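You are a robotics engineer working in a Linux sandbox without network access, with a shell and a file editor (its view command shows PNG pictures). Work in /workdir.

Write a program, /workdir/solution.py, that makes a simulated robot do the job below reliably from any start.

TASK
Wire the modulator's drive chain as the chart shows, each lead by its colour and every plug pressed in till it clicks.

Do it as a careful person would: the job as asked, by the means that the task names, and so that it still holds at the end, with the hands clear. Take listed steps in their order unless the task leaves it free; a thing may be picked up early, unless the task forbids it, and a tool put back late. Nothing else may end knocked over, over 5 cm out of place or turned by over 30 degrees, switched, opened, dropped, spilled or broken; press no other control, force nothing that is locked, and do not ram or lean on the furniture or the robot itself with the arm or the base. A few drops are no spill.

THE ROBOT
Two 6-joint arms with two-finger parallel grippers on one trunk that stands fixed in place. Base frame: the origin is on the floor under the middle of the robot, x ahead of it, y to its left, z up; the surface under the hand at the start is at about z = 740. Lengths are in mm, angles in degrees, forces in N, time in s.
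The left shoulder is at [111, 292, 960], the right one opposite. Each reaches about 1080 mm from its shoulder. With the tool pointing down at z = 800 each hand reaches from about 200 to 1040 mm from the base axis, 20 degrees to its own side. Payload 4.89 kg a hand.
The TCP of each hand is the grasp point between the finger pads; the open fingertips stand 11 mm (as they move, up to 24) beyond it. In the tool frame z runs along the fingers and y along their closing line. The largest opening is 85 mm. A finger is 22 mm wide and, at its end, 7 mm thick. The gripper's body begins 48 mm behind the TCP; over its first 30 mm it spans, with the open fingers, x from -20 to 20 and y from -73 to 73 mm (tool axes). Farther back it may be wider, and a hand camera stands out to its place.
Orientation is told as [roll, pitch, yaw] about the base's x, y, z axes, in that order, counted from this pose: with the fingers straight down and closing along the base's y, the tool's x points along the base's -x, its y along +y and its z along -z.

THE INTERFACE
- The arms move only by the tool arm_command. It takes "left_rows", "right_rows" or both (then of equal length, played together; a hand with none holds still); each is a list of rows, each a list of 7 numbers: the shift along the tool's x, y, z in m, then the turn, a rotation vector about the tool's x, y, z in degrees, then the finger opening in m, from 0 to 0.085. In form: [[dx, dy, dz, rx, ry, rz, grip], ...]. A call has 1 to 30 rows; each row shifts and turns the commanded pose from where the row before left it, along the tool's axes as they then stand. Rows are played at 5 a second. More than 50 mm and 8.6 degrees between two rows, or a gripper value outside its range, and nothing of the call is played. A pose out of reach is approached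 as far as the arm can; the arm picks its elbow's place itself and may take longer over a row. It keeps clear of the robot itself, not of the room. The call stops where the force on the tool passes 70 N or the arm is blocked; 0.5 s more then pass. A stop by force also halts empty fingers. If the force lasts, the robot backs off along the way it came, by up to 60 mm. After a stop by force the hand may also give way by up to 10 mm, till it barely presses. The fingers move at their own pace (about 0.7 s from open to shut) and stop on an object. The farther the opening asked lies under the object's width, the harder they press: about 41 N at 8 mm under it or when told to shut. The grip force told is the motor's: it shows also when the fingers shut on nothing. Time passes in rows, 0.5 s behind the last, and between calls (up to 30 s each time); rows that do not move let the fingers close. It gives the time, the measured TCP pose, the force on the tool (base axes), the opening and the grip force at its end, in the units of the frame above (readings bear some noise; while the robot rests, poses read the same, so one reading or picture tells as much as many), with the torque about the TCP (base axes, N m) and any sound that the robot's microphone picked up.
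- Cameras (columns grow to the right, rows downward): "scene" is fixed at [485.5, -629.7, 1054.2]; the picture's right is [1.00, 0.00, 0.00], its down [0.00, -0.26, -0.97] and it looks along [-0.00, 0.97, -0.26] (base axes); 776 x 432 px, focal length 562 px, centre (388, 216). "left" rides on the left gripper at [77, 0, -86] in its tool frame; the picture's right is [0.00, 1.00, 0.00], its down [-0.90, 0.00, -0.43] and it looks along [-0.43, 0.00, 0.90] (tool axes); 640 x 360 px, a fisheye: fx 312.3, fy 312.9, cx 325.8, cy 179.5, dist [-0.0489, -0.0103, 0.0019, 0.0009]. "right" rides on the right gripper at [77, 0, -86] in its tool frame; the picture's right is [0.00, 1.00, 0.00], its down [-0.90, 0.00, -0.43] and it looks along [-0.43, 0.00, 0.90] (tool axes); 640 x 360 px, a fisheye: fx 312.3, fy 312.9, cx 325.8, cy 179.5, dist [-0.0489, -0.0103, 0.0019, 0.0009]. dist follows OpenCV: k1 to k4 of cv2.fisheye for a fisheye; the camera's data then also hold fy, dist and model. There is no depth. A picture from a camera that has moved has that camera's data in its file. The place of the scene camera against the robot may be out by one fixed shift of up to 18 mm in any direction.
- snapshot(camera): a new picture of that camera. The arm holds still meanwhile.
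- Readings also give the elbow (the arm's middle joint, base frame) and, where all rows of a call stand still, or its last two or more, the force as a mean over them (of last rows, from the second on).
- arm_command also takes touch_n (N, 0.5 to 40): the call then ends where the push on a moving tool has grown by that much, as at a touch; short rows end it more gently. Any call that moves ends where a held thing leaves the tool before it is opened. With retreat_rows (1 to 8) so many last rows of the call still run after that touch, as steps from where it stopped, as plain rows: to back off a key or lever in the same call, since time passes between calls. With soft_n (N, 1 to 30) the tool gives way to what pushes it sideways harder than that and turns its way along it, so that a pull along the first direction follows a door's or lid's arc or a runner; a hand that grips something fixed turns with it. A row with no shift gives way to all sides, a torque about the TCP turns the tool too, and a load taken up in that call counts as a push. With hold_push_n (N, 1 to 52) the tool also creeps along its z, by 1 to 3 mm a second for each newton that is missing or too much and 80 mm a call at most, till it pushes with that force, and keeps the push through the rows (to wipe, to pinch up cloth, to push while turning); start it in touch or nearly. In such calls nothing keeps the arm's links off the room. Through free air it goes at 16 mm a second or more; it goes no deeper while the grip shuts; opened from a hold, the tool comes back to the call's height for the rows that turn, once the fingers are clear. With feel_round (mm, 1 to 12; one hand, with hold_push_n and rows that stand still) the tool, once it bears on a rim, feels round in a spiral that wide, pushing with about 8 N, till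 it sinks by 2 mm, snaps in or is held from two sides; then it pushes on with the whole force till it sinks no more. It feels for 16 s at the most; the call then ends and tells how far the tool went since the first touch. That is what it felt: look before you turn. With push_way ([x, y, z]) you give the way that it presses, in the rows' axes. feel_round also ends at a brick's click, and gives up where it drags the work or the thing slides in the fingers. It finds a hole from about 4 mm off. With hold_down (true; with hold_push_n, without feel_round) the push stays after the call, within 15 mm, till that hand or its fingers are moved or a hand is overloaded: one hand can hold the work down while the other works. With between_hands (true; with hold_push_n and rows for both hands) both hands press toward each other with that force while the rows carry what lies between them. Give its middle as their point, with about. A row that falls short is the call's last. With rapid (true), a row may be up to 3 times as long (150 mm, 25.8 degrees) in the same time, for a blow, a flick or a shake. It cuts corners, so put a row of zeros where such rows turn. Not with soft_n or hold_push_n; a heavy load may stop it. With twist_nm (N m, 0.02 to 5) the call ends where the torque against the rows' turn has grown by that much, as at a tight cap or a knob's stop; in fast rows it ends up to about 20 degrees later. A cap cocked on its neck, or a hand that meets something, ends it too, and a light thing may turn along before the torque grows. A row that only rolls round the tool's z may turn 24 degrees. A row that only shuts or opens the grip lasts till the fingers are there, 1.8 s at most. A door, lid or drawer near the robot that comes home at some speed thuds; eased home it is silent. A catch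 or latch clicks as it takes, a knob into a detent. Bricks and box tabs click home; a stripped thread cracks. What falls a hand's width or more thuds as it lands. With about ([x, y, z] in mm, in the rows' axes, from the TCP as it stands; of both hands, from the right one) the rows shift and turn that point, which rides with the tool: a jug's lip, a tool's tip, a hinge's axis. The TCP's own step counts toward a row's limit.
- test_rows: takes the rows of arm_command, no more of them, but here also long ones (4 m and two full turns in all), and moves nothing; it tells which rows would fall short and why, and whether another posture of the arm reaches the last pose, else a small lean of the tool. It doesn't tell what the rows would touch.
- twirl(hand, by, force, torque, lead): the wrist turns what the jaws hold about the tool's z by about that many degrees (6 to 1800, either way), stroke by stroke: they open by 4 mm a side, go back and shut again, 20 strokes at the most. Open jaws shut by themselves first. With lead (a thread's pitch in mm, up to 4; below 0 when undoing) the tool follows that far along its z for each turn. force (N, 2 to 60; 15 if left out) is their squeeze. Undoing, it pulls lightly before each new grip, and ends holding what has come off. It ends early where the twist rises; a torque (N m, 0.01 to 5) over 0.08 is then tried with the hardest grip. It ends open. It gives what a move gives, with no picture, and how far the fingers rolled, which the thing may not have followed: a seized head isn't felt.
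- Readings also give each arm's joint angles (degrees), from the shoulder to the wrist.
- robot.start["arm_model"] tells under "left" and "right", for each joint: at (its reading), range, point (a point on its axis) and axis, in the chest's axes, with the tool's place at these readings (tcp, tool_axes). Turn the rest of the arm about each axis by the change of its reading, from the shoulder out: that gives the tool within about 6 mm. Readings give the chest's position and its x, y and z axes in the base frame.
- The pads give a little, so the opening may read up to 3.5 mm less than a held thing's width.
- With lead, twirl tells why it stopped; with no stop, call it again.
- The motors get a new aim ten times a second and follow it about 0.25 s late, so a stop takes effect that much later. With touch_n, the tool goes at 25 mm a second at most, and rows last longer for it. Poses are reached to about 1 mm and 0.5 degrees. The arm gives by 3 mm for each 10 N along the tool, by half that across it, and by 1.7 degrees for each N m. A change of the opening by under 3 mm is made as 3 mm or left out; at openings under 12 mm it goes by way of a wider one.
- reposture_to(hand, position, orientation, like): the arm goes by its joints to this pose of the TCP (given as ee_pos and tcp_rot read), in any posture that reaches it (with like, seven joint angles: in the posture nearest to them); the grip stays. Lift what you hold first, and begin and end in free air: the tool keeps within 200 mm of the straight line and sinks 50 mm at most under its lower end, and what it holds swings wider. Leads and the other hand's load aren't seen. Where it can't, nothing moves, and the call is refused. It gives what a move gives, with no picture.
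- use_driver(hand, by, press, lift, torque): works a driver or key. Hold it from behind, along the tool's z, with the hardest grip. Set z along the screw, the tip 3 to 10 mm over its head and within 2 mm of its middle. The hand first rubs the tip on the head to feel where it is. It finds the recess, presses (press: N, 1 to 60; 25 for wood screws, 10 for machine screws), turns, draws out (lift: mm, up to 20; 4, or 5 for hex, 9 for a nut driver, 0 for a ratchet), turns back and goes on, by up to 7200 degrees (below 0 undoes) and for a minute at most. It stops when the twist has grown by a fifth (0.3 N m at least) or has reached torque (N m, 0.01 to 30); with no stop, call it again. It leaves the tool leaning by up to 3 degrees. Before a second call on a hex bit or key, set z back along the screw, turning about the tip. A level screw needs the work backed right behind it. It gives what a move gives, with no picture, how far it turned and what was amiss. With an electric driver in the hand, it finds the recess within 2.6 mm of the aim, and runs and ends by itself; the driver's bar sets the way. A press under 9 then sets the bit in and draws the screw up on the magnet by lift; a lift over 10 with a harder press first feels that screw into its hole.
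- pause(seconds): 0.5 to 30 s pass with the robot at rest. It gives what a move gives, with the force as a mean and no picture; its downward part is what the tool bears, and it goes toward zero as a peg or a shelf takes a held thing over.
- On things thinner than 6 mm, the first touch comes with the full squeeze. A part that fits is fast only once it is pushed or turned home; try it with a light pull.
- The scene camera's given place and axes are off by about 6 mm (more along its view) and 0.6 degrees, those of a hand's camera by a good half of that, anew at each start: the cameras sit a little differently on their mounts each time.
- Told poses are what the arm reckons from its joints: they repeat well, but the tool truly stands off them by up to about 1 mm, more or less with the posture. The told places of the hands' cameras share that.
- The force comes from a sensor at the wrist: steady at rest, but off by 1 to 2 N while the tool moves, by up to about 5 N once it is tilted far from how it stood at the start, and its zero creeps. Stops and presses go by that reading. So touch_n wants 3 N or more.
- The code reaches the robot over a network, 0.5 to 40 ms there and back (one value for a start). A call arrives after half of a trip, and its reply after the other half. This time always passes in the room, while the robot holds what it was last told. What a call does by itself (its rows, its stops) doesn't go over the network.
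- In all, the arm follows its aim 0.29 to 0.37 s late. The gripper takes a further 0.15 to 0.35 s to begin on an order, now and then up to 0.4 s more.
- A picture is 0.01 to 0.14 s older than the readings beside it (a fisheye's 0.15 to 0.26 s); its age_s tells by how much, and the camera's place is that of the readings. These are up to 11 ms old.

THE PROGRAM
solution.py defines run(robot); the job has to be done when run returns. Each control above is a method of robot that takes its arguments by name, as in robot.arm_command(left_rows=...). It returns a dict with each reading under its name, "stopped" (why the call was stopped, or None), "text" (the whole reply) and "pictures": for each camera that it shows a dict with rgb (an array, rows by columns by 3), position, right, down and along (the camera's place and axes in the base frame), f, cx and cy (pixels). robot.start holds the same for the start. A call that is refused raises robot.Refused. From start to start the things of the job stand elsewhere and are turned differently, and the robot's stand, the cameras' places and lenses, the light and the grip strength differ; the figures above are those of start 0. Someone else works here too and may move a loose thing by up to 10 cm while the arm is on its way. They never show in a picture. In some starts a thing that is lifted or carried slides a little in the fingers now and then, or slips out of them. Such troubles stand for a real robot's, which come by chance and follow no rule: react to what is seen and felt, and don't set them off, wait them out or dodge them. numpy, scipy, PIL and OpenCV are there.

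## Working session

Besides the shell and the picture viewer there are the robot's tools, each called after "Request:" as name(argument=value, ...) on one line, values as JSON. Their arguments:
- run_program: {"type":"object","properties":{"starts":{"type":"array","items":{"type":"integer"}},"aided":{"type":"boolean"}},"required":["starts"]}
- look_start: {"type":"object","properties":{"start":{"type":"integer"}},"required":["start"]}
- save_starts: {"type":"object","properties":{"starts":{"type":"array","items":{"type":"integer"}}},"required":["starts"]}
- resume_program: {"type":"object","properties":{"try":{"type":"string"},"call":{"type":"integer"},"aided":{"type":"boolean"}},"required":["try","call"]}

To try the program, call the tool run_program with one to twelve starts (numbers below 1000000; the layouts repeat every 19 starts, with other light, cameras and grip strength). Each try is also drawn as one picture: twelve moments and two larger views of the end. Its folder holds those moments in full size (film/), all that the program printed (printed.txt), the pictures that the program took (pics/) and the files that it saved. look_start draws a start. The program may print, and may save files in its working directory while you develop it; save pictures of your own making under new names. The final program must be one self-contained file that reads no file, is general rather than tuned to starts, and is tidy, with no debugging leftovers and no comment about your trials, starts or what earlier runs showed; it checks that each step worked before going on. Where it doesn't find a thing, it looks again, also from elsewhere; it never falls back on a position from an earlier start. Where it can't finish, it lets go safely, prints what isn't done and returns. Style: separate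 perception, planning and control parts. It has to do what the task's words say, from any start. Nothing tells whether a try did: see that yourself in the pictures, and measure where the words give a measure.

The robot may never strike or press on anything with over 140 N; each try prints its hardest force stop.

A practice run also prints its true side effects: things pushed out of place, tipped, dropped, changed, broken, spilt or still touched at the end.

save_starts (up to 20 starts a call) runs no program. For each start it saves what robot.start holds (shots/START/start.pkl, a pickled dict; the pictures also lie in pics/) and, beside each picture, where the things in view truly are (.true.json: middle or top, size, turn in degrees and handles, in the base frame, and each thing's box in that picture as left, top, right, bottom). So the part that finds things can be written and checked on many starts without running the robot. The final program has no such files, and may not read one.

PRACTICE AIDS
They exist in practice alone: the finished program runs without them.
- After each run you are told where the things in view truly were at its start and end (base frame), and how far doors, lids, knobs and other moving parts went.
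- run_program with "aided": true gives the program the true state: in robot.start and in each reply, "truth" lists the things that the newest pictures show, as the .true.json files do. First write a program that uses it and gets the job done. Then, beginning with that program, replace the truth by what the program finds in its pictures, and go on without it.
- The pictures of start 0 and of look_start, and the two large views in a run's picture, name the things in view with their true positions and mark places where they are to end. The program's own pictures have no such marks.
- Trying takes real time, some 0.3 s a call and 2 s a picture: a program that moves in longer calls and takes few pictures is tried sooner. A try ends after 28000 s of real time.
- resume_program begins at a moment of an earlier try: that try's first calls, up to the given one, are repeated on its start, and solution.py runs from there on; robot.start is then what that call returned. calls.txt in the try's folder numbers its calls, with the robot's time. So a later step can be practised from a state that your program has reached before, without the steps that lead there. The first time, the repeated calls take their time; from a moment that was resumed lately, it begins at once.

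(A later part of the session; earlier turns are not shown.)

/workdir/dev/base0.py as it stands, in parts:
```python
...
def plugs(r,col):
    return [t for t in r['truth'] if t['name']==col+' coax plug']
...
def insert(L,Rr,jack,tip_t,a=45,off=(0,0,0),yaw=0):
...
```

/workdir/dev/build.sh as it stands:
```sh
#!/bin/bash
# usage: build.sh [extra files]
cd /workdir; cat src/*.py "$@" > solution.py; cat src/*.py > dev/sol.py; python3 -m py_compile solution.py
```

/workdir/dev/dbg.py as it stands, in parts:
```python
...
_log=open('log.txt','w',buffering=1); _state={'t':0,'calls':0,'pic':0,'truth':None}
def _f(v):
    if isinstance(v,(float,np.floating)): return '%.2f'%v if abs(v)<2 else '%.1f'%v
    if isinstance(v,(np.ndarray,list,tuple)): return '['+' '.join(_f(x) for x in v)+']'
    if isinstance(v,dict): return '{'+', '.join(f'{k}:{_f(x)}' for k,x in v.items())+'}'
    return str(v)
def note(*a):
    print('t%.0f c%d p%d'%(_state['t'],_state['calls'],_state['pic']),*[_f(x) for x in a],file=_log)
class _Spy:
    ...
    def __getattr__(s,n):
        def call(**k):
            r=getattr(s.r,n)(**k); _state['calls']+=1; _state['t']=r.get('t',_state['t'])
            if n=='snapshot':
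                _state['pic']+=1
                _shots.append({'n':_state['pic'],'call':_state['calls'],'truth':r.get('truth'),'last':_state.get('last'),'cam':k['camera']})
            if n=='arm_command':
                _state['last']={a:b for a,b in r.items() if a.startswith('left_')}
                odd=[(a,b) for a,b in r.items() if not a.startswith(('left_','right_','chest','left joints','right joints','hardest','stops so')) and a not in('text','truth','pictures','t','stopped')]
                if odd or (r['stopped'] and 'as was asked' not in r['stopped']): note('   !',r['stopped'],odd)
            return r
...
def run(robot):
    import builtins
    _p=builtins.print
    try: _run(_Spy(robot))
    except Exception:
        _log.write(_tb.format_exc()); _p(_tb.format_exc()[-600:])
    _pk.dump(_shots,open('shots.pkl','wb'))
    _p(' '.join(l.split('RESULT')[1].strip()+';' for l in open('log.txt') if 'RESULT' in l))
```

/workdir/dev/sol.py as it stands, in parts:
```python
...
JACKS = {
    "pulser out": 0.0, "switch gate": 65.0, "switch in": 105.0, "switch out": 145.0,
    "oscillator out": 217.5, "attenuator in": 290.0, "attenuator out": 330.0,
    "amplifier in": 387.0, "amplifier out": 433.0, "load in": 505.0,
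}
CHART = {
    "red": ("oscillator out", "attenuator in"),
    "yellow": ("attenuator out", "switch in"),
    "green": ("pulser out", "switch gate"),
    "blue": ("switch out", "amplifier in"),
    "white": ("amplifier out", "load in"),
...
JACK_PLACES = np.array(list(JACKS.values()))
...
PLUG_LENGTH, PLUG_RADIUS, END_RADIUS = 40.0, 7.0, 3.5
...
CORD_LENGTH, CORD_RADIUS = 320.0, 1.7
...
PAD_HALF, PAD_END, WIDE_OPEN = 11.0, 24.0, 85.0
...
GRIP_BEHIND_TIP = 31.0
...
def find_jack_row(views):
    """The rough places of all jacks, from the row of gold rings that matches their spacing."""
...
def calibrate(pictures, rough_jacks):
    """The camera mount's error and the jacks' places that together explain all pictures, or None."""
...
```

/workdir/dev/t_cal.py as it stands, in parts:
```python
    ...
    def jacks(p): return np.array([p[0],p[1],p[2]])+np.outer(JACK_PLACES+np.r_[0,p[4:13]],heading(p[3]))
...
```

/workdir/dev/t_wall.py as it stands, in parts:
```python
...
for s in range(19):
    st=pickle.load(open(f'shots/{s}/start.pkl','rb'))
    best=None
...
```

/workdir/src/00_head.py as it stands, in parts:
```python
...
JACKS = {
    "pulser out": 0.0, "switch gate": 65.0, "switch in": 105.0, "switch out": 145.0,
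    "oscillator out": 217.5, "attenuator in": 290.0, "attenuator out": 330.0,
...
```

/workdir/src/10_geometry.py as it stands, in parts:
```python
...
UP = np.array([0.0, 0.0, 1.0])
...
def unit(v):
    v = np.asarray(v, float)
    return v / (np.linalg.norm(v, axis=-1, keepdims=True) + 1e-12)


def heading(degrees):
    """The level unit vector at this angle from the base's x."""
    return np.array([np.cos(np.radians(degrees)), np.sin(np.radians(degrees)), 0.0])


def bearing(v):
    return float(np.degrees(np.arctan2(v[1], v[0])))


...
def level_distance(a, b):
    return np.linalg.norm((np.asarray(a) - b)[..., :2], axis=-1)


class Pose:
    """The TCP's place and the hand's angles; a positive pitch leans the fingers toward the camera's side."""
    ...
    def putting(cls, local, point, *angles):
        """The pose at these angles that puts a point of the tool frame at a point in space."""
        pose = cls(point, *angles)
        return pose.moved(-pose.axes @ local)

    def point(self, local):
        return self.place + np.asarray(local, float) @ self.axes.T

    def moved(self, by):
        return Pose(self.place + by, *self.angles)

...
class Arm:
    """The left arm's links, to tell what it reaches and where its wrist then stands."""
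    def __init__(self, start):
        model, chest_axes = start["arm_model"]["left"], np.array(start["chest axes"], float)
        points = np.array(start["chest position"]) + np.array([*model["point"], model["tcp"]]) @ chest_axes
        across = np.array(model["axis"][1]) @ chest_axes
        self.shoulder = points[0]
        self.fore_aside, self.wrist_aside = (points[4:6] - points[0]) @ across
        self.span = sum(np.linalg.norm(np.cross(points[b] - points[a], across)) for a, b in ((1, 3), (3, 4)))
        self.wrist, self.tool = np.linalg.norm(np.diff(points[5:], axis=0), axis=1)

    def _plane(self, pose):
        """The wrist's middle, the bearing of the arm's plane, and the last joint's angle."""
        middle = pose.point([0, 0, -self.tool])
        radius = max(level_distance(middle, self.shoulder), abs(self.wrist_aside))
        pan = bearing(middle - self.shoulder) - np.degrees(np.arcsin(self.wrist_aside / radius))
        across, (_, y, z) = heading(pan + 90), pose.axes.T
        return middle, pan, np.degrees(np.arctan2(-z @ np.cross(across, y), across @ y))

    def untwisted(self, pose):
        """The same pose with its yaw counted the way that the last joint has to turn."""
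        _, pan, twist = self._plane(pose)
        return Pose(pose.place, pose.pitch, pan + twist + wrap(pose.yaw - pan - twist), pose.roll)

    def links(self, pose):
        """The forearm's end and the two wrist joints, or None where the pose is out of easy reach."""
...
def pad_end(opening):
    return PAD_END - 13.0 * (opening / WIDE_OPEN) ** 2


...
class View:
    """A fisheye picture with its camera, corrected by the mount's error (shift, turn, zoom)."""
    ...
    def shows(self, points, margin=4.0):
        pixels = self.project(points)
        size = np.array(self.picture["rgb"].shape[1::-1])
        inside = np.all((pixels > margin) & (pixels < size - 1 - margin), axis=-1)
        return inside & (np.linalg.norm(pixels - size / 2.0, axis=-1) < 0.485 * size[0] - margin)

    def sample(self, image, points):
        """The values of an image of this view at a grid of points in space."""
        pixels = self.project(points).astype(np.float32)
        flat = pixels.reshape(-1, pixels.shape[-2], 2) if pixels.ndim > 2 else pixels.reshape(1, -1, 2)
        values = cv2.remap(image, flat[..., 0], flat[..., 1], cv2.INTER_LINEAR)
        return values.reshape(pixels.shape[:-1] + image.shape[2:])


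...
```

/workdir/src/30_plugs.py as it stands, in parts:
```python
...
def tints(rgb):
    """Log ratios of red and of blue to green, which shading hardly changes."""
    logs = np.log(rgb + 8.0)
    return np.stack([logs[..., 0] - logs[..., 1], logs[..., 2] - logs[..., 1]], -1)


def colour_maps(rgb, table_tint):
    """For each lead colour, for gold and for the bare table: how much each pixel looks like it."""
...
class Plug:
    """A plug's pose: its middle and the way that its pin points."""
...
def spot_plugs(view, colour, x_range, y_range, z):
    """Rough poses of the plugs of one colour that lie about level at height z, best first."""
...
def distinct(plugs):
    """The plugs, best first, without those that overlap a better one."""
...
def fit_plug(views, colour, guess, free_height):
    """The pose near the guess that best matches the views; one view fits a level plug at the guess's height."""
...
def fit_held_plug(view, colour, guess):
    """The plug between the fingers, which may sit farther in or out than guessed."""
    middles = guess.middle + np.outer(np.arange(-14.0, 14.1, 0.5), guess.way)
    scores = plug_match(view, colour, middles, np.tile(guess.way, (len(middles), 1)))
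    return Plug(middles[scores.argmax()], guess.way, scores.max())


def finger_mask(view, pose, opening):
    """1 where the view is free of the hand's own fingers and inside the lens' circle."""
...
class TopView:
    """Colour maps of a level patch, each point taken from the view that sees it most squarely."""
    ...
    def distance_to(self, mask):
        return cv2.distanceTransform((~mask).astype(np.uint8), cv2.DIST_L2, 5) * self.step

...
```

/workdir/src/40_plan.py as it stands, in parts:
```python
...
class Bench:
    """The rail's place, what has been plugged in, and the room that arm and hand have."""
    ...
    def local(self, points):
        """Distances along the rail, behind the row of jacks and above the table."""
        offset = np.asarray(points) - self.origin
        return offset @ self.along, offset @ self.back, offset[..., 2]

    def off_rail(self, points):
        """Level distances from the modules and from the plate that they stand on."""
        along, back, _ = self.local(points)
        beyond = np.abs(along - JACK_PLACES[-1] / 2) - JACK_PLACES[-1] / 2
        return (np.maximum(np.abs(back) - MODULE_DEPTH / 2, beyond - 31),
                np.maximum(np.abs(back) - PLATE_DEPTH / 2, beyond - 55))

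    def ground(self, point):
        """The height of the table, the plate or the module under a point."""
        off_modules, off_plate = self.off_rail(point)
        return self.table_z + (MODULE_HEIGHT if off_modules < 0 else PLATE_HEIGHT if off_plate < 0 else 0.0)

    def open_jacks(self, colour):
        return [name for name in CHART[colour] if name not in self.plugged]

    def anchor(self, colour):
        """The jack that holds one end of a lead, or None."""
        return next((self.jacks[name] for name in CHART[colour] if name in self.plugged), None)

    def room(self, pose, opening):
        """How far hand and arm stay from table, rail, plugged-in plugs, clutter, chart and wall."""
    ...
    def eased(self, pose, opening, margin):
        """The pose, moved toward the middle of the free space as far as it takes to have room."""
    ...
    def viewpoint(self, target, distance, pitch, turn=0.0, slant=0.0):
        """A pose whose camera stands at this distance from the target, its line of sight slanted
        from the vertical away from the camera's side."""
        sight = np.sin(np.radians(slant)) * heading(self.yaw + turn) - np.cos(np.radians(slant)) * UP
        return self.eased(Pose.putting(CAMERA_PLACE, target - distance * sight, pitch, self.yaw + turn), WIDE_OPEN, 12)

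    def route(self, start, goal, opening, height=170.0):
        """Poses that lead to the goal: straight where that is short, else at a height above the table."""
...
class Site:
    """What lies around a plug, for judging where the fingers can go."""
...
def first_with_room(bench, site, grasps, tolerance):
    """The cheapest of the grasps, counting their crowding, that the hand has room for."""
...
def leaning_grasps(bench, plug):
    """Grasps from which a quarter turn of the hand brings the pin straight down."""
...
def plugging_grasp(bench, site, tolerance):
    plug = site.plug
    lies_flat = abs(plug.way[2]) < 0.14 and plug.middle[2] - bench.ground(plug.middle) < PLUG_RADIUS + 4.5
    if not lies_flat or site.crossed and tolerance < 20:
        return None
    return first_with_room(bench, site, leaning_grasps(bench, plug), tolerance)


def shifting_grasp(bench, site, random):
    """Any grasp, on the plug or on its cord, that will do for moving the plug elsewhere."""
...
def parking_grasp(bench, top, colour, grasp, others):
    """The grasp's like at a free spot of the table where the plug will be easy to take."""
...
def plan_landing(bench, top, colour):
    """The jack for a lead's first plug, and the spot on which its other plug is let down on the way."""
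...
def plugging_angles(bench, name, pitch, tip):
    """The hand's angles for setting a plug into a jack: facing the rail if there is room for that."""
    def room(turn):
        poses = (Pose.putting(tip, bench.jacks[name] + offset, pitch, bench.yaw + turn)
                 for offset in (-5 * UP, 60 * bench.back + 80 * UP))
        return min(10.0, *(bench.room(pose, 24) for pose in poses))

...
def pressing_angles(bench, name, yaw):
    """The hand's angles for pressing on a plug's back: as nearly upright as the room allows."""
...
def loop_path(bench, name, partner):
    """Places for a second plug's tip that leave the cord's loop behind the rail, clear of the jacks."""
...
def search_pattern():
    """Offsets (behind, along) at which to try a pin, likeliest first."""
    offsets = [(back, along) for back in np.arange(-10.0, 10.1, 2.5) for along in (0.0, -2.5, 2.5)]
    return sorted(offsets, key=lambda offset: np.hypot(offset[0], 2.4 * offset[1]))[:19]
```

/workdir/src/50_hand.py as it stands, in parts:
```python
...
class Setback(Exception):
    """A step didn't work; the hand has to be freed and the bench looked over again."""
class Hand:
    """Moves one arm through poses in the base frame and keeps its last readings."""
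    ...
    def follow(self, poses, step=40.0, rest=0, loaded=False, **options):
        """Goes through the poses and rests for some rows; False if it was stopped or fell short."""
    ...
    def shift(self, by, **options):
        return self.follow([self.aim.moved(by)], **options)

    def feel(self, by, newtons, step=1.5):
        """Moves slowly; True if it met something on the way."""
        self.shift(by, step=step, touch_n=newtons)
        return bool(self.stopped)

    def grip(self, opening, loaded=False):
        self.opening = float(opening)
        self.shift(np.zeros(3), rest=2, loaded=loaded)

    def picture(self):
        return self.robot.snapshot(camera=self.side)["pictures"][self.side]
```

```bash
cd /workdir; rm src/60_job.py; cat > src/60_scout.py <<'E'


# ----------------------------------------------------------------------------------------------
# Control: looking
# ----------------------------------------------------------------------------------------------

class Scout:
    """Carries the hand's camera about to find the rail, the plugs and what lies around them."""

    def __init__(self, hand, arm):
        self.hand, self.arm = hand, arm
        self.mount = self.bench = self.table_tint = self.top = None
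        self.plugs = {}
        self.not_plugs = []

    def travel(self, goal, opening):
        self.hand.opening = opening
        self.hand.go(self.bench.route(self.hand.aim, goal, opening), rest=2)

    def look(self):
        hand = self.hand
        view = View(hand.picture(), self.mount)
        if self.table_tint is None:
            strip = np.array([[self.bench.point(along, back) for along in range(0, 500, 5)]
                              for back in range(-280, -80, 5)])
            self.table_tint = np.median(tints(view.sample(view.rgb, strip))[view.shows(strip)], axis=0)
        view.maps = colour_maps(view.rgb, self.table_tint)
        view.maps["open"] = finger_mask(view, hand.pose, min(hand.width, WIDE_OPEN))
        return view

    def look_from(self, pose):
        self.travel(pose, WIDE_OPEN)
        return self.look()

    def find_rail(self):
        """Finds the row of jacks from above, then measures it and the camera's mount from close by."""
        views = []
        for x, y in ((560, 300), (640, 120), (700, 300), (500, 120)):
            self.hand.follow([Pose([x, y, 1030], 10, 0)], rest=2)
            views.append(View(self.hand.picture()))
            rough = find_jack_row(views[-1:])
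            rough = find_jack_row(views) if rough is None else rough
            if rough is None:
                continue
            self.bench, pictures = Bench(rough, self.arm), []
            for index, pitch, turn, slant in ((1, 20, 0, 5), (2, -35, 0, 45), (3, 5, 50, 20), (5, 30, 0, -15),
                                              (7, 5, -50, 20), (7, -35, 0, 45), (8, 15, 0, 10)):
                self.travel(self.bench.viewpoint(rough[index], 205.0, pitch, turn, slant), WIDE_OPEN)
                pictures.append(self.hand.picture())
            found = calibrate(pictures, rough)
            if found is not None:
                self.mount, self.bench = found[0], Bench(found[1], self.arm)
                note("rail", found[1][0], self.bench.yaw)
                return True
        return False

    def survey(self):
        """Looks over the table in front of the rail for lying plugs and for things in the way."""
        bench = self.bench
        stations = (50.0, 270.0, 490.0) if bench.local(self.hand.aim.place)[0] < 270 else (490.0, 270.0, 50.0)
        views = [self.look_from(bench.viewpoint(bench.point(along, -125), 370.0, 22)) for along in stations]
        corners = np.array([bench.point(along, back) for along in (-150, 720) for back in (-330, 90)])
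        (x0, y0, _), (x1, y1, _) = corners.min(axis=0), corners.max(axis=0)
        self.top = TopView(views, (x0, x1), (y0, y1), bench.table_z + CORD_RADIUS, 1.0)
        for colour in CHART:
            found = []
            for view in views if bench.open_jacks(colour) else []:
                for rough in spot_plugs(view, colour, (x0, x1), view.eye[1] + np.array([-190, 190]),
                                        bench.table_z + PLUG_RADIUS):
                    if bench.off_rail(rough.middle)[0] > 5 and not any(
                            name == colour and level_distance(place, rough.middle) < 8 for name, place in self.not_plugs):
                        plug = fit_plug([view], colour, rough, False)
                        plug.score += rough.score
                        found.append(plug)
            self.plugs[colour] = [plug for plug in distinct(found) if plug.score > 1.1][:len(bench.open_jacks(colour))]
        bulky = self.top.bulky(sum(self.plugs.values(), []))
        along, back, _ = bench.local(self.top.grid)
        bulky &= (back > FRONT_EDGE + 20) & (along > LEFT_EDGE + 30) & ((back < -75) | (along > JACK_PLACES[-1] + 75))
        bench.clutter = [(self.top, self.top.distance_to(bulky))]
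        note("survey", {c[0]: [(*np.round(bench.local(p.middle)[:2]).astype(int), int(bearing(-p.way))) for p in v] for c, v in self.plugs.items() if bench.open_jacks(c)})

    def site(self, colour, plug, top=None):
        others = [other for other in sum(self.plugs.values(), []) if level_distance(other.middle, plug.middle) > 9]
        return Site(top or self.top, colour, plug, others)

    def inspect(self, colour, rough):
        """Measures a plug from two near views and gives its site."""
        bench = self.bench
        main = bench.viewpoint(rough.middle + 15 * bench.back, 195.0, 20)
        side = unit(np.cross(UP, rough.way))
        side *= np.sign(side @ (bench.point(250, -200) - rough.middle)) or 1.0
        views = [self.look_from(pose) for pose in (bench.eased(main.moved(80 * side), WIDE_OPEN, 12), main)]
        x, y, z = rough.middle
        near = [plug for view in views[::-1] for plug in spot_plugs(view, colour, (x - 60, x + 60), (y - 60, y + 60), z)
                if level_distance(plug.middle, rough.middle) < 14]
        plug = max((fit_plug(views, colour, guess, True) for guess in near[:3]), key=lambda p: p.score, default=None)
        if plug is None or plug.score < 0.4:
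            self.not_plugs.append((colour, rough.middle))
            raise Setback("no plug lies there")
        note("inspect", colour, bench.local(plug.middle), bearing(-plug.way), "rise", np.degrees(np.arcsin(plug.way[2])), plug.score)
        return self.site(colour, plug, TopView(views[1:], (x - 150, x + 150), (y - 150, y + 150),
                                               bench.table_z + CORD_RADIUS, 0.5))
E
cat > src/70_job.py <<'E'


# ----------------------------------------------------------------------------------------------
# Control: handling a plug
# ----------------------------------------------------------------------------------------------

class Handler:
    """Takes, carries, sets down and plugs in; a step that doesn't work raises Setback."""

    def __init__(self, hand, scout):
        self.hand, self.scout, self.bench = hand, scout, scout.bench
        self.grasp = self.colour = None

    def take(self, colour, grasp):
        hand, bench = self.hand, self.bench
        pose = bench.arm.untwisted(grasp.pose)
        shutting = (pad_end(grasp.thickness) - pad_end(grasp.opening)) * np.cos(np.radians(pose.pitch))
        on_ground = grasp.point[2] - bench.ground(grasp.point) < 1
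        self.scout.travel(pose.moved(60 * UP), grasp.opening)
        hand.shift(pose.place - hand.pose.place + 60 * UP)
        blocked = hand.feel(-44 * UP, 4, 5.0) or hand.feel((-20.0 - shutting if on_ground else -16.0) * UP, 4)
        height = hand.pose.point(grasp.edge)[2] + shutting - grasp.point[2]
        note("touch", blocked, height, "pitch", pose.pitch, "yaw", pose.yaw, "cost", grasp.cost, grasp.thickness)
        if height - (0.0 if on_ground else shutting) > 2.2:
            raise Setback("something lies under a finger")
        if blocked:
            hand.shift((0.6 + shutting) * UP)
        hand.grip(0.0)
        note("grip", hand.width)
        if not grasp.thickness - 3 < hand.width < grasp.thickness + 2:
            hand.grip(grasp.opening)
            raise Setback("the fingers didn't shut on it")
        self.grasp, self.colour = grasp, colour

    def held_plug(self):
        """The plug's pose in the tool frame, as the camera sees it between the fingers."""
        pose = self.hand.pose
        way = -heading(pose.yaw)
        guess = Plug(pose.point(self.grasp.edge) + (PLUG_RADIUS - 0.8) * UP + (GRIP_BEHIND_TIP - PLUG_LENGTH / 2) * way, way)
        plug = fit_held_plug(self.scout.look(), self.colour, guess)
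        further = (plug.middle - guess.middle) @ way
        note("held", further, plug.score)
        if plug.score < 0.3 or not -5 < further < 4:
            raise Setback("the plug doesn't sit well in the fingers")
        return Plug((plug.middle - pose.place) @ pose.axes, way @ pose.axes)

    def carry(self, poses, guarded=True):
        """Moves with something in the fingers; guarded, it goes slowly and stops if the cord pulls."""
        hand = self.hand
        poses = [self.bench.arm.untwisted(pose) for pose in poses]
        tilt = max(abs(pose.pitch - hand.aim.pitch) for pose in poses)
        hand.go(poses, rest=1, step=20.0, **({"touch_n": 5.0 + tilt / 15.0} if guarded else {}))
        if hand.width < self.grasp.thickness - 3:
            raise Setback("it slipped out of the fingers")

    def set_down(self, goal):
        hand, bench = self.hand, self.bench
        line = np.linspace(hand.aim.place, goal.pose.place, 12)
        height = 150.0 if bench.off_rail(line)[0].min() < 25 else 85.0
        self.carry(bench.route(hand.aim, goal.pose.moved(35 * UP), goal.thickness, height))
        hand.feel(-22 * UP, 4, 4.0) or hand.feel(-16 * UP, 3.5)
        hand.shift(1.0 * UP)
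        self.let_go()

    def let_go(self):
        hand = self.hand
        hand.grip(min(max(hand.width + 9.0, 16.0), WIDE_OPEN))
        self.grasp = None
        hand.feel(60 * UP, 12, 5.0)

    def bring_first(self, held, name, spot, other):
        """Lifts the whole lead, lets its other plug down on the spot and brings the held one over its jack."""
        hand, bench = self.hand, self.bench
        angles = plugging_angles(bench, name, self.grasp.pose.pitch - 90, held.at(0))
        jack, way = bench.jacks[name], unit((bench.jacks[name] - spot) * [1, 1, 0])

        def upright(place):
            return bench.eased(Pose(place, 0, bench.yaw), 14, 8)

        self.carry([hand.aim.moved(70 * UP)])
        over = np.r_[other[:2], bench.table_z]
        self.carry(bench.route(hand.aim, upright(over + 200 * UP), 14, 130.0), guarded=False)
        self.carry([upright(over + 410 * UP)])
        self.carry([upright(spot + 410 * UP)], guarded=False)
        hand.grip(0.0)
        self.scout.look()
        self.carry([upright(spot + 345 * UP + 15 * way), upright(spot + 290 * UP + 110 * way),
                    upright(spot + 235 * UP + 190 * way), Pose.putting(held.at(0), jack + 90 * UP - 25 * way, *angles)],
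                   guarded=False)

    def bring_second(self, held, name, partner):
        hand, bench = self.hand, self.bench
        angles = plugging_angles(bench, name, self.grasp.pose.pitch - 90, held.at(0))
        self.carry([hand.aim.moved(70 * UP)])
        middle = hand.aim.point(held.middle)
        along, back, _ = bench.local(middle)
        start = bench.eased(Pose.putting(held.middle, bench.point(along, min(back, -100), 110), *angles), 14, 5)
        self.carry(bench.route(hand.aim, start, 14, 110.0), guarded=False)
        self.carry([bench.eased(Pose.putting(held.at(0), place, *angles), 14, 3) for place in loop_path(bench, name, partner)])

    def set_in(self, held, name):
        """Sweeps cords off the jack with the pin, feels for the hole and pushes the pin part way in."""
        hand, bench = self.hand, self.bench
        jack, angles, clicks = bench.jacks[name], hand.aim.angles, hand.clicks
        push = -UP + 0.12 * heading(hand.aim.yaw)

        def at(back, along, height):
            return Pose.putting(held.at(0), jack + back * bench.back + along * bench.along + height * UP, *angles)

        def tip_height():
            return hand.pose.point(held.at(0))[2] - jack[2]

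        top = np.inf
        for back, along in ((-15, 0), (-9, 9), (-9, -9)):
            self.carry([at(back, along, 14)])
            if hand.feel(-20 * UP, 4, 1.2):
                top = min(top, tip_height())
            if top < 2.2:
                break
        note("top", top)
        if not -3.5 < top < 6:
            raise Setback("the plug has slid in the fingers")
        sag = hand.aim.place - hand.pose.place
        hand.follow([at(back, along, top + 1.3).moved(sag)]
                    + [at(-15 * x, 8 * y, top + 1.3).moved(sag) for x, y, _ in map(heading, range(0, 391, 30))],
                    step=5.0, touch_n=4.5)
        self.scout.look()
        for back, along in search_pattern():
            goal = at(back, along, top + 2.0)
            self.carry([goal.moved(hand.aim.place - hand.pose.place)], guarded=False)
            hand.shift(goal.place - hand.pose.place, rest=2)
            rest, pushed = hand.force, 0.0
            for step in (4.5, 1.5, 1.5, 1.5, 1.5, 1.5, 1.5):
                hand.shift(step * push, step=1.5, rest=2, loaded=True)
                pushed += step
                depth, force = top - tip_height(), hand.force[2] - rest[2]
                if hand.clicks > clicks or depth > 6 or force > (13.0 if depth > 0.6 else 7.5):
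                    break
            note(" probe", (back, along), "depth", depth, "force", hand.force - rest)
            if hand.clicks > clicks or depth > 2.3:
                hand.shift(-0.3 * max(force - 2, 0.0) * push, rest=1, loaded=True)
                return depth
            hand.shift(-pushed * push, step=3.0, loaded=True)
        raise Setback("the pin didn't find the hole")

    def press_home(self, name, depth):
        """Turns the opened fingers upright round the standing plug and presses on its taper till it clicks."""
        hand, bench = self.hand, self.bench
        jack, clicks = bench.jacks[name], hand.clicks
        start = hand.aim
        goal = Pose.putting([0, 0, PAD_END], jack + (PLUG_LENGTH - depth - 1.5) * UP,
                            *pressing_angles(bench, name, start.yaw))
        hand.go([goal.moved(3 * UP)], step=5.0, rest=1)
        hand.shift(goal.place - hand.pose.place, rest=1)
        rest = hand.force
        hand.grip(5.0, loaded=True)
        while hand.clicks == clicks and not hand.stopped:
            height, force = hand.pose.point([0, 0, PAD_END])[2] - jack[2], hand.force[2] - rest[2]
            if force > 56 or height < 22:
                break
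            hand.shift(-2.2 * UP, step=1.1, rest=2, loaded=True)
        note("press", hand.clicks > clicks, "last", locals().get("height"), locals().get("force"), hand.force - rest, hand.width)
        hand.shift(0.4 * max(hand.force[2] - rest[2], 0.0) * UP, step=4.0, loaded=True)
        return hand.clicks > clicks

    def plug_in(self, colour, grasp, other):
        hand, bench = self.hand, self.bench
        self.take(colour, grasp)
        held = self.held_plug()
        if bench.anchor(colour) is None:
            name, spot = plan_landing(bench, self.scout.top, colour)
            note("landing", name, bench.local(spot)[:2])
            self.bring_first(held, name, spot, other)
        else:
            name, = bench.open_jacks(colour)
            self.bring_second(held, name, *set(CHART[colour]) - {name})
        clicks = hand.clicks
        depth = self.set_in(held, name)
        hand.grip(24.0, loaded=True)
        self.grasp = None
        done = hand.clicks > clicks or self.press_home(name, depth)
        self.let_go()
        note("RESULT", colour[0] + ("1" if bench.anchor(colour) is None else "2"), "ok" if done else "NOCLICK")
        bench.plugged.add(name)

    def shift_lead(self, colour, grasp, others):
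        goal = parking_grasp(self.bench, self.scout.top, colour, grasp, others)
        if goal is None:
            raise Setback("there is no free spot for the plug")
        note("shift to", self.bench.local(goal.point)[:2], goal.pose.yaw)
        self.take(colour, grasp)
        self.scout.look()
        self.set_down(goal)
        note("RESULT", colour[0], "shifted")

    def free_hand(self):
        """Lays down whatever is still held, on a free spot if it can, and lifts the hand clear."""
        hand = self.hand
        if self.grasp is not None and hand.width > self.grasp.thickness - 3:
            goal = parking_grasp(self.bench, self.scout.top, self.colour, self.grasp, [])
            try:
                if goal is not None:
                    return self.set_down(goal)
            except Setback:
                pass
            if hand.width > self.grasp.thickness - 3:
                hand.feel((self.bench.ground(hand.pose.place) - hand.pose.point(self.grasp.edge)[2]) * UP, 4, 3.0)
        return self.let_go()


# ----------------------------------------------------------------------------------------------
# The job
# ----------------------------------------------------------------------------------------------

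class Job:
    def __init__(self, robot):
        self.hand, self.idle_hand = Hand(robot, "left"), Hand(robot, "right")
        self.scout = Scout(self.hand, Arm(robot.start))
        self.handler = None
        self.tries = dict.fromkeys(CHART, 0)
        self.must_shift = None
        self.random = np.random.default_rng(0).random

    def choose(self):
        """The plug to deal with next: a begun lead first, then the chart's order as far as plugs lie handy."""
        bench, choices = self.scout.bench, []
        for order, colour in enumerate(CHART):
            low, high = sorted(JACKS[name] for name in CHART[colour])
            covers = any(all(low < JACKS[name] < high for name in CHART[other]) and bench.open_jacks(other) for other in CHART)
            for plug in self.scout.plugs[colour] if self.tries[colour] < 9 else []:
                grasp = plugging_grasp(bench, self.scout.site(colour, plug), 25.0)
                cost = (40.0 if grasp is None else grasp.cost) + 5 * order + 50 * covers
                choices.append((cost - 200 * (bench.anchor(colour) is not None) + 15 * self.tries[colour] * self.random(),
                                colour, plug))
        return min(choices, key=lambda choice: choice[0])[1:] if choices else None

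    def work_on(self, colour, rough):
        scout, bench = self.scout, self.scout.bench
        site = scout.inspect(colour, rough)
        others = [plug for plug in scout.plugs[colour] if plug is not rough]
        grasp = plugging_grasp(bench, site, 8.0 + 5 * self.tries[colour]) if self.must_shift != colour else None
        self.must_shift = colour if grasp is not None else None
        if grasp is not None:
            self.handler.plug_in(colour, grasp, (others[0] if others else rough).at(60))
            self.tries[colour], self.must_shift = 0, None
            return
        grasp = shifting_grasp(bench, site, lambda: 8 * self.tries[colour] * self.random())
        if grasp is None:
            raise Setback("the fingers can't get at the plug")
        self.handler.shift_lead(colour, grasp, others)
        self.tries[colour] += 1

    def run(self):
        scout = self.scout
        self.idle_hand.follow([Pose([380, -560, 1080], 0, 0)])
        if not scout.find_rail():
            return
        self.handler = Handler(self.hand, scout)
        while len(scout.bench.plugged) < len(JACKS):
            scout.survey()
            choice = self.choose()
            if choice is None:
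                break
            try:
                self.work_on(*choice)
            except Setback as setback:
                note("RESULT", choice[0][0], "SETBACK:", str(setback)[:70])
                self.tries[choice[0]] += 1
                self.handler.free_hand()
        for along in (120, 380):
            scout.look_from(scout.bench.viewpoint(scout.bench.point(along, 0, 36), 260.0, -5, 0, 25))


def run(robot):
    Job(robot).run()
E
python3 - <<'E'
d=open('/workdir/dev/dbg.py').read()
d=d.replace('''                if odd or (r['stopped'] and 'as was asked' not in r['stopped']): note('   !',r['stopped'],odd)''','''                odd=[a+' '+str(b) for a,b in odd if not a.startswith('stopped') and a!='heard']
                if odd or (r['stopped'] and 'as was asked' not in r['stopped']) or r.get('heard') not in (None,'snap'): note('   !',str(r['stopped'])[:130],odd,r.get('heard'))
                if any('leant' in o for o in odd): note('RESULT','LEANT')''')
open('/workdir/dev/dbg.py','w').write(d)
E
cat > dev/t_plan.py <<'E'
import sys,pickle,json,glob,numpy as np
sys.path.insert(0,'dev'); from sol import *
xy={0:(613,440),1:(663,440),2:(613,490),3:(613,540),4:(663,440),5:(663,440),6:(763,440),7:(763,440),8:(663,440),9:(663,440),10:(613,440),11:(563,490),12:(663,490),13:(663,440),14:(613,440),15:(663,440),16:(663,440),17:(763,440),18:(663,440)}
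class NoSite:
    def crowding(s,*a): return 0
for s in range(19):
    st=pickle.load(open(f'shots/{s}/start.pkl','rb'))
    b=Bench(np.array([[xy[s][0],xy[s][1]-d,776.] for d in JACK_PLACES]),Arm(st))
    pl={}
    for f in glob.glob(f'shots/{s}/pics/*.true.json'):
        t=json.load(open(f)); t=t if isinstance(t,list) else t['things']
        for x in t:
            if 'plug' in x['name']: pl[(x['name'][0],tuple(x['centre']))]=x
    out=[]
    for (c,m),x in sorted(pl.items()):
        p=Plug(m,heading(x['yaw']-90)); g=first_with_room(b,NoSite(),leaning_grasps(b,p),1)
        if g is None or g.cost>0: out.append(f"{c}({b.local(p.middle)[0]:.0f},{b.local(p.middle)[1]:.0f},{bearing(-p.way):.0f}):"+('X' if g is None else f'{g.cost:.0f}'))
    print(s,len(pl),' '.join(out))
    if s in (0,3,6,11):
        tip=np.array([15.9,0,41]); b.plugged=set(JACKS)
        r=[]
        for n in ('pulser out','switch gate','switch in','load in'):
            b.plugged=set(JACKS)-{n}; a=plugging_angles(b,n,-45,tip); p=pressing_angles(b,n,a[1])
            r.append((round(a[1]),round(b.room(Pose.putting(tip,b.jacks[n]-5*UP,*a),24)),p[0],p[2],round(b.room(Pose.putting([0,0,24],b.jacks[n]+28*UP,*p),8))))
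        print('    ',r)
E
dev/build.sh dev/dbg.py && python3 dev/t_plan.py
```

```text
0 10 b(34,-181,16):5
     [(-12, -18, 0, 4, 10), (-36, 3, 0, 0, 12), (-36, -4, 0, 0, 12), (24, 13, 0, 0, 30)]
1 10 b(12,-160,15):10
2 10 
3 10 b(-86,-213,31):X b(-42,-186,31):X
     [(-24, 10, 0, 0, 26), (-36, 4, 0, 0, 12), (-36, -1, 0, 0, 12), (36, 15, 0, 0, 31)]
4 10 b(-72,-181,-36):5
5 10 b(-95,-156,14):X b(-44,-143,14):X
6 10 b(-9,-254,16):X b(42,-239,16):5
     [(36, -22, -5, 7, 11), (-36, -11, 0, 0, 12), (-36, -8, 0, 0, 12), (36, 15, 0, 0, 31)]
7 10 b(-72,-276,20):X b(-22,-258,20):X
8 10 b(-63,-162,-2):X b(-115,-159,-2):X
9 10 b(-71,-139,0):X b(-88,-134,7):X
10 10 r(16,-248,10):5
11 10 r(129,-103,27):6
     [(-24, 7, 0, 0, 24), (-36, 4, 0, 0, 12), (-36, -1, 0, 0, 12), (24, 12, 0, 0, 30)]
12 10 
13 10 b(-52,-186,-14):10 b(-103,-173,-14):X
14 10 b(-39,-284,21):X b(11,-265,21):10
15 10 b(-57,-222,-28):5
16 10 
17 10 b(-72,-166,36):X b(-28,-135,36):X
18 10 b(-73,-146,24):X b(-24,-124,24):X
```

```bash
cd /workdir; cat > dev/t2.py <<'E'
import sys,pickle,numpy as np
sys.path.insert(0,'dev'); from sol import *
np.set_printoptions(precision=0,suppress=True)
for s,x in ((0,613),(6,763)):
  st=pickle.load(open(f'shots/{s}/start.pkl','rb'))
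  b=Bench(np.array([[x,440-d,776.] for d in JACK_PLACES]),Arm(st))
  tip=np.array([15.9,0,41])
  for n in ('pulser out','switch in'):
    for turn in (0,12,24,36):
        b.plugged=set(JACKS)-{n}
        p=Pose.putting(tip,b.jacks[n]-5*UP,-45,turn); r1=b.room(p,24); b.plugged=set()
        print(s,n,turn,round(r1),round(b.room(p,24)),round(b.room(Pose.putting(tip,b.jacks[n]+60*b.back+80*UP,-45,turn),24)),np.array(b.local(b.arm.links(p))).T.ravel())
E
python3 dev/t2.py
```

```text
0 pulser out 0 -25 -25 -4 [ -83. -259.   75.   36. -215.   75.    0. -118.  172.]
0 pulser out 12 -28 -28 13 [ -67. -249.   72.   54. -211.   72.   25. -116.  172.]
0 pulser out 24 -28 -28 30 [ -51. -236.   72.   72. -206.   72.   48. -108.  172.]
0 pulser out 36 -23 -23 47 [ -36. -222.   77.   89. -199.   77.   69.  -96.  172.]
0 switch in 0 -28 -28 57 [ -10. -232.   72.  116. -218.   72.  105. -118.  172.]
0 switch in 12 -28 -28 57 [   8. -223.   72.  135. -216.   72.  130. -116.  172.]
0 switch in 24 -24 -24 61 [  26. -213.   76.  153. -212.   76.  153. -108.  172.]
0 switch in 36 -15 -15 67 [  43. -201.   85.  170. -207.   85.  174.  -96.  172.]
6 pulser out 0 -27 -27 -14 [ -96. -250.   73.   27. -216.   73.    0. -118.  172.]
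6 pulser out 12 -28 -28 5 [ -77. -241.   72.   47. -213.   72.   25. -116.  172.]
6 pulser out 24 -27 -27 24 [ -59. -230.   73.   66. -208.   73.   48. -108.  172.]
6 pulser out 36 -22 -22 42 [ -41. -218.   78.   84. -201.   78.   69.  -96.  172.]
6 switch in 0 -28 -28 57 [ -13. -229.   72.  113. -218.   72.  105. -118.  172.]
6 switch in 12 -28 -28 57 [   7. -222.   72.  134. -216.   72.  130. -116.  172.]
6 switch in 24 -24 -24 61 [  26. -213.   76.  153. -212.   76.  153. -108.  172.]
6 switch in 36 -16 -16 67 [  44. -202.   84.  171. -207.   84.  174.  -96.  172.]
```

```bash
cd /workdir; python3 - <<'E'
g=open('src/10_geometry.py').read()
g=g.replace('''        across = np.array(model["axis"][1]) @ chest_axes
''','''        axes = np.array(model["axis"]) @ chest_axes
        across = axes[1]
''').replace('''np.linalg.norm(np.diff(points[5:], axis=0), axis=1)''','''np.abs(axes[5:] @ (points[7] - points[5]))''')
open('src/10_geometry.py','w').write(g)
E
dev/build.sh dev/dbg.py && python3 dev/t_plan.py; cat > dev/t3.py <<'E'
import sys,pickle,numpy as np
sys.path.insert(0,'dev'); from sol import *; from fk import fk
st=pickle.load(open('shots/8/start.pkl','rb')); a=Arm(st); print(vars(a)); e=[]
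for s in pickle.load(open('runs/009_start8/shots.pkl','rb')):
    l=s['last']; r,p,y=l['left_tcp_rot']; P=Pose(l['left_ee_pos'],p,y,r); k=a.links(P)
    if k is None: print('none',s['n'],l['left_joint angles']); continue
    e.append([np.abs(k[0]-fk(st['arm_model']['left'],l['left_joint angles'])[0][4]).max(),abs(a._plane(P)[2]-l['left_joint angles'][6])])
print(np.max(e,0))
E
python3 dev/t3.py
```

```text
0 10 b(34,-181,16):10
     [(12, 15, 0, 4, 4), (-12, 11, 0, 0, 14), (0, 8, 0, 0, 15), (0, 15, 0, 0, 32)]
1 10 b(12,-160,15):X b(64,-146,15):5
2 10 b(83,-164,23):5 r(103,-259,38):5
3 10 b(-86,-213,31):X b(-42,-186,31):X
     [(0, 15, 0, 0, 15), (-12, 11, 0, 0, 14), (0, 8, 0, 0, 15), (0, 15, 0, 0, 32)]
4 10 r(117,-233,32):5
5 10 b(-95,-156,14):X b(-44,-143,14):X
6 10 b(-9,-254,16):X b(42,-239,16):10 y(505,-157,-18):6 y(453,-141,-18):6
     [(12, 15, 0, 7, 9), (0, 8, 0, 0, 15), (0, 8, 0, 0, 15), (0, 15, 0, 0, 32)]
7 10 b(-72,-276,20):X b(-22,-258,20):X y(578,-186,-32):X y(532,-158,-32):X
8 10 b(-63,-162,-2):X b(-115,-159,-2):X
9 10 b(-71,-139,0):X b(-88,-134,7):X
10 10 r(16,-248,10):10
11 10 r(81,-128,26):5 r(129,-103,27):6
     [(0, 15, 0, 0, 8), (-12, 11, 0, 0, 14), (0, 8, 0, 0, 15), (0, 15, 0, 0, 32)]
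12 10 
13 10 b(-52,-186,-14):10 b(-103,-173,-14):X
14 10 b(-39,-284,21):X b(11,-265,21):X
15 10 r(92,-204,30):10
16 10 
17 10 b(-72,-166,36):X b(-28,-135,36):X
18 10 b(-73,-146,24):X b(-24,-124,24):X
{'shoulder': array([ 60. , 420.2, 960. ]), 'fore_aside': np.float64(-7.029959999999924), 'wrist_aside': np.float64(-133.96772), 'span': np.float64(817.0746559782915), 'wrist': np.float64(100.03999999999996), 'tool': np.float64(241.98627)}
[0.76475134 0.13968744]
```

Request:
run_program(starts=[0,8,14], aided=true)

```text
start 0: the program ran to its end; ended at 51 s after 27 calls; force stops 0; side effects: none; picture: runs/011_start0/film.png
truly, at the start (base frame, mm): blue coax lead middle [514.0, 434.0, 742.0]; blue coax plug middle [432.0, 406.0, 747.0], turned -74.0 degrees; blue coax plug middle [447.0, 356.0, 747.0], turned -74.0 degrees; red coax lead middle [508.0, 291.0, 742.0]; red coax plug middle [426.0, 285.0, 747.0], turned -95.0 degrees; red coax plug middle [422.0, 231.0, 747.0], turned -95.0 degrees; white coax lead middle [441.0, 138.0, 743.0]; white coax plug middle [354.0, 194.0, 747.0], turned -107.0 degrees; white coax plug middle [338.0, 142.0, 747.0], turned -107.0 degrees; green coax lead middle [508.0, 62.0, 743.0]; green coax plug middle [435.0, 123.0, 747.0], turned -92.0 degrees; green coax plug middle [433.0, 69.0, 747.0], turned -92.0 degrees; yellow coax lead middle [500.0, -88.0, 743.0]; yellow coax plug middle [409.0, -94.0, 747.0], turned -88.0 degrees; yellow coax plug middle [411.0, -147.0, 747.0], turned -88.0 degrees; slotted holder middle [598.0, -190.0, 757.0], turned -90.0 degrees
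truly, at the end (base frame, mm): blue coax lead middle [514.0, 434.0, 742.0]; blue coax plug middle [432.0, 406.0, 747.0], turned -74.0 degrees; blue coax plug middle [447.0, 356.0, 747.0], turned -74.0 degrees; red coax lead middle [508.0, 291.0, 742.0]; red coax plug middle [426.0, 285.0, 747.0], turned -95.0 degrees; red coax plug middle [422.0, 231.0, 747.0], turned -95.0 degrees; white coax lead middle [441.0, 138.0, 743.0]; white coax plug middle [354.0, 194.0, 747.0], turned -107.0 degrees; white coax plug middle [338.0, 142.0, 747.0], turned -107.0 degrees; green coax lead middle [508.0, 62.0, 743.0]; green coax plug middle [435.0, 123.0, 747.0], turned -92.0 degrees; green coax plug middle [433.0, 69.0, 747.0], turned -92.0 degrees; yellow coax lead middle [500.0, -88.0, 743.0]; yellow coax plug middle [409.0, -94.0, 747.0], turned -88.0 degrees; yellow coax plug middle [411.0, -147.0, 747.0], turned -88.0 degrees; isolator middle [398.0, -585.0, 762.0], turned -90.0 degrees
array,list,tuple)): return '['+' '.join(_f(x) for x in v)+']'
                                                         ~~~~~~~~^^^^^^^^^^^^^^^^^^
  File "solution.py", line 1311, in <genexpr>
    if isinstance(v,(np.ndarray,list,tuple)): return '['+' '.join(_f(x) for x in v)+']'
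                                                                  ~~^^^
  File "solution.py", line 1311, in _f
    if isinstance(v,(np.ndarray,list,tuple)): return '['+' '.join(_f(x) for x in v)+']'
                                                                                 ^
TypeError: iteration over a 0-d array

start 8: the program ran to its end; ended at 50 s after 27 calls; force stops 0; side effects: none; picture: runs/011_start8/film.png
truly, at the start (base frame, mm): blue coax lead middle [602.0, 527.0, 743.0]; blue coax plug middle [504.0, 555.0, 747.0], turned -92.0 degrees; blue coax plug middle [501.0, 503.0, 747.0], turned -92.0 degrees; red coax lead middle [565.0, 309.0, 742.0]; red coax plug middle [492.0, 353.0, 747.0], turned -114.0 degrees; red coax plug middle [470.0, 304.0, 747.0], turned -114.0 degrees; white coax lead middle [586.0, 183.0, 748.0]; white coax plug middle [505.0, 220.0, 747.0], turned -81.0 degrees; white coax plug middle [514.0, 167.0, 747.0], turned -81.0 degrees; green coax lead middle [481.0, 11.0, 743.0]; green coax plug middle [390.0, 60.0, 747.0], turned -103.0 degrees; green coax plug middle [378.0, 8.0, 747.0], turned -103.0 degrees; yellow coax lead middle [507.0, -84.0, 743.0]; yellow coax plug middle [405.0, -71.0, 747.0], turned -82.0 degrees; yellow coax plug middle [412.0, -124.0, 747.0], turned -82.0 degrees; slotted holder middle [548.0, -190.0, 757.0], turned -90.0 degrees
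truly, at the end (base frame, mm): blue coax lead middle [602.0, 527.0, 743.0]; blue coax plug middle [504.0, 555.0, 747.0], turned -92.0 degrees; blue coax plug middle [501.0, 503.0, 747.0], turned -92.0 degrees; red coax lead middle [565.0, 309.0, 742.0]; red coax plug middle [492.0, 353.0, 747.0], turned -114.0 degrees; red coax plug middle [470.0, 304.0, 747.0], turned -114.0 degrees; white coax lead middle [586.0, 183.0, 748.0]; white coax plug middle [505.0, 220.0, 747.0], turned -81.0 degrees; white coax plug middle [514.0, 167.0, 747.0], turned -81.0 degrees; green coax lead middle [481.0, 11.0, 743.0]; green coax plug middle [390.0, 60.0, 747.0], turned -103.0 degrees; green coax plug middle [378.0, 8.0, 747.0], turned -103.0 degrees; yellow coax lead middle [507.0, -84.0, 743.0]; yellow coax plug middle [405.0, -71.0, 747.0], turned -82.0 degrees; yellow coax plug middle [412.0, -124.0, 747.0], turned -82.0 degrees; isolator middle [448.0, -585.0, 762.0], turned -90.0 degrees
array,list,tuple)): return '['+' '.join(_f(x) for x in v)+']'
                                                         ~~~~~~~~^^^^^^^^^^^^^^^^^^
  File "solution.py", line 1311, in <genexpr>
    if isinstance(v,(np.ndarray,list,tuple)): return '['+' '.join(_f(x) for x in v)+']'
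                                                                  ~~^^^
  File "solution.py", line 1311, in _f
    if isinstance(v,(np.ndarray,list,tuple)): return '['+' '.join(_f(x) for x in v)+']'
                                                                                 ^
TypeError: iteration over a 0-d array

start 14: the program ran to its end; ended at 50 s after 27 calls; force stops 0; side effects: none; picture: runs/011_start14/film.png
truly, at the start (base frame, mm): blue coax lead middle [431.0, 489.0, 743.0]; blue coax plug middle [329.0, 479.0, 747.0], turned -69.0 degrees; blue coax plug middle [348.0, 429.0, 747.0], turned -69.0 degrees; red coax lead middle [463.0, 327.0, 743.0]; red coax plug middle [364.0, 354.0, 747.0], turned -90.0 degrees; red coax plug middle [364.0, 300.0, 747.0], turned -90.0 degrees; white coax lead middle [498.0, 162.0, 742.0]; white coax plug middle [417.0, 181.0, 747.0], turned -112.0 degrees; white coax plug middle [397.0, 132.0, 747.0], turned -112.0 degrees; green coax lead middle [517.0, 42.0, 742.0]; green coax plug middle [448.0, 49.0, 747.0], turned -110.0 degrees; green coax plug middle [429.0, -1.0, 747.0], turned -110.0 degrees; yellow coax lead middle [490.0, -141.0, 743.0]; yellow coax plug middle [408.0, -87.0, 747.0], turned -117.0 degrees; yellow coax plug middle [384.0, -135.0, 747.0], turned -117.0 degrees; slotted holder middle [598.0, -190.0, 757.0], turned -90.0 degrees
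truly, at the end (base frame, mm): blue coax lead middle [431.0, 489.0, 743.0]; blue coax plug middle [329.0, 479.0, 747.0], turned -69.0 degrees; blue coax plug middle [348.0, 429.0, 747.0], turned -69.0 degrees; red coax lead middle [463.0, 327.0, 743.0]; red coax plug middle [364.0, 354.0, 747.0], turned -90.0 degrees; red coax plug middle [364.0, 300.0, 747.0], turned -90.0 degrees; white coax lead middle [498.0, 162.0, 742.0]; white coax plug middle [417.0, 181.0, 747.0], turned -112.0 degrees; white coax plug middle [397.0, 132.0, 747.0], turned -112.0 degrees; green coax lead middle [517.0, 42.0, 742.0]; green coax plug middle [448.0, 49.0, 747.0], turned -110.0 degrees; green coax plug middle [429.0, -1.0, 747.0], turned -110.0 degrees; yellow coax lead middle [490.0, -141.0, 743.0]; yellow coax plug middle [408.0, -87.0, 747.0], turned -117.0 degrees; yellow coax plug middle [384.0, -135.0, 747.0], turned -117.0 degrees; isolator middle [398.0, -585.0, 762.0], turned -90.0 degrees
array,list,tuple)): return '['+' '.join(_f(x) for x in v)+']'
                                                         ~~~~~~~~^^^^^^^^^^^^^^^^^^
  File "solution.py", line 1311, in <genexpr>
    if isinstance(v,(np.ndarray,list,tuple)): return '['+' '.join(_f(x) for x in v)+']'
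                                                                  ~~^^^
  File "solution.py", line 1311, in _f
    if isinstance(v,(np.ndarray,list,tuple)): return '['+' '.join(_f(x) for x in v)+']'
                                                                                 ^
TypeError: iteration over a 0-d array
```

```bash
cd /workdir; python3 - <<'E'
d=open('dev/dbg.py').read()
d=d.replace("def _f(v):\n","def _f(v):\n    if isinstance(v,np.ndarray) and v.ndim==0: v=float(v)\n").replace("_p(_tb.format_exc()[-600:])","_p(_tb.format_exc()[-350:])")
open('dev/dbg.py','w').write(d)
E
dev/build.sh dev/dbg.py; wc -l solution.py; cut -c1-250 runs/011_start0/log.txt | head -3
```

```text
1342 solution.py
t28 c17 p8 rail [613.8 440.2 775.7] 0.03
t37 c23 p11 survey {r:[[155 -188 -3] [209 -192 -3]], y:[[588 -203 3] [534 -205 2]], g:[[371 -182 -1] [317 -180 0]], b:[[85 -166 16] [34 -181 15]], w:[[298 -276 -14] [247 -260 -15]]}
Traceback (most recent call last):
```

Request:
run_program(starts=[8], aided=true)

```text
start 8: the program ran to its end; ended at 2009 s after 964 calls; force stops 0; side effects: none; picture: runs/012_start8/film.png
truly, at the start (base frame, mm): blue coax lead middle [602.0, 527.0, 743.0]; blue coax plug middle [504.0, 555.0, 747.0], turned -92.0 degrees; blue coax plug middle [501.0, 503.0, 747.0], turned -92.0 degrees; red coax lead middle [565.0, 309.0, 742.0]; red coax plug middle [492.0, 353.0, 747.0], turned -114.0 degrees; red coax plug middle [470.0, 304.0, 747.0], turned -114.0 degrees; white coax lead middle [586.0, 183.0, 748.0]; white coax plug middle [505.0, 220.0, 747.0], turned -81.0 degrees; white coax plug middle [514.0, 167.0, 747.0], turned -81.0 degrees; green coax lead middle [481.0, 11.0, 743.0]; green coax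 plug middle [390.0, 60.0, 747.0], turned -103.0 degrees; green coax plug middle [378.0, 8.0, 747.0], turned -103.0 degrees; yellow coax lead middle [507.0, -84.0, 743.0]; yellow coax plug middle [405.0, -71.0, 747.0], turned -82.0 degrees; yellow coax plug middle [412.0, -124.0, 747.0], turned -82.0 degrees; slotted holder middle [548.0, -190.0, 757.0], turned -90.0 degrees
truly, at the end (base frame, mm): blue coax lead middle [594.0, 334.0, 777.0]; blue coax plug middle [663.0, 296.0, 791.0], turned -89.0 degrees; blue coax plug middle [467.0, 292.0, 747.0], turned -139.0 degrees; red coax lead middle [658.0, 155.0, 795.0]; red coax plug middle [663.0, 223.0, 787.0], turned 64.0 degrees; red coax plug middle [664.0, 150.0, 791.0], turned -96.0 degrees; white coax lead middle [631.0, -55.0, 793.0]; white coax plug middle [490.0, -67.0, 748.0], turned 104.0 degrees; white coax plug middle [663.0, 7.0, 790.0], turned -95.0 degrees; green coax lead middle [674.0, 408.0, 801.0]; green coax plug middle [663.0, 375.0, 790.0], turned -104.0 degrees; green coax plug middle [663.0, 441.0, 787.0], turned 90.0 degrees; yellow coax lead middle [658.0, 235.0, 818.0]; yellow coax plug middle [663.0, 334.0, 792.0], turned -96.0 degrees; yellow coax plug middle [663.0, 110.0, 786.0], turned 114.0 degrees; wiring chart middle [889.0, 206.0, 873.0], turned -85.0 degrees
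r1 NOCLICK; r2 ok; y1 NOCLICK; y2 ok; g1 NOCLICK; g2 ok; w SETBACK: the plug doesn't sit well in the fingers; w shifted; w1 NOCLICK; w SETBACK: the plug doesn't sit well in the fingers; w shifted; w SETBACK: no plug lies there; w SETBACK: the plug doesn't sit well in the fingers; w shifted; w SETBACK: the plug doesn't sit well in the fingers; w shifted; w SETBACK: the plug doesn't sit well in the fingers; w shifted; b SETBACK: the fingers can't get at the plug; LEANT; b SETBACK: something lies under a finger; LEANT; LEANT; b SETBACK: the fingers can't get at the plug; b shifted; b SETBACK: the plug doesn't sit well in the fingers; b shifted; b1 NOCLICK; b SETBACK: the hand didn't get there: stopped in row 7 (left hand): the force on; b shifted; b SETBACK: the hand didn't get there: stopped in row 8 (left hand): the force on; b shifted; b SETBACK: the hand didn't get there: stopped in row 11 (left hand): the force on; b shifted; b SETBACK: the hand didn't get there: stopped in row 12 (left hand): the force on; b shifted; b SETBACK: the hand didn't get there: stopped in row 11 (left hand): the force on;
```

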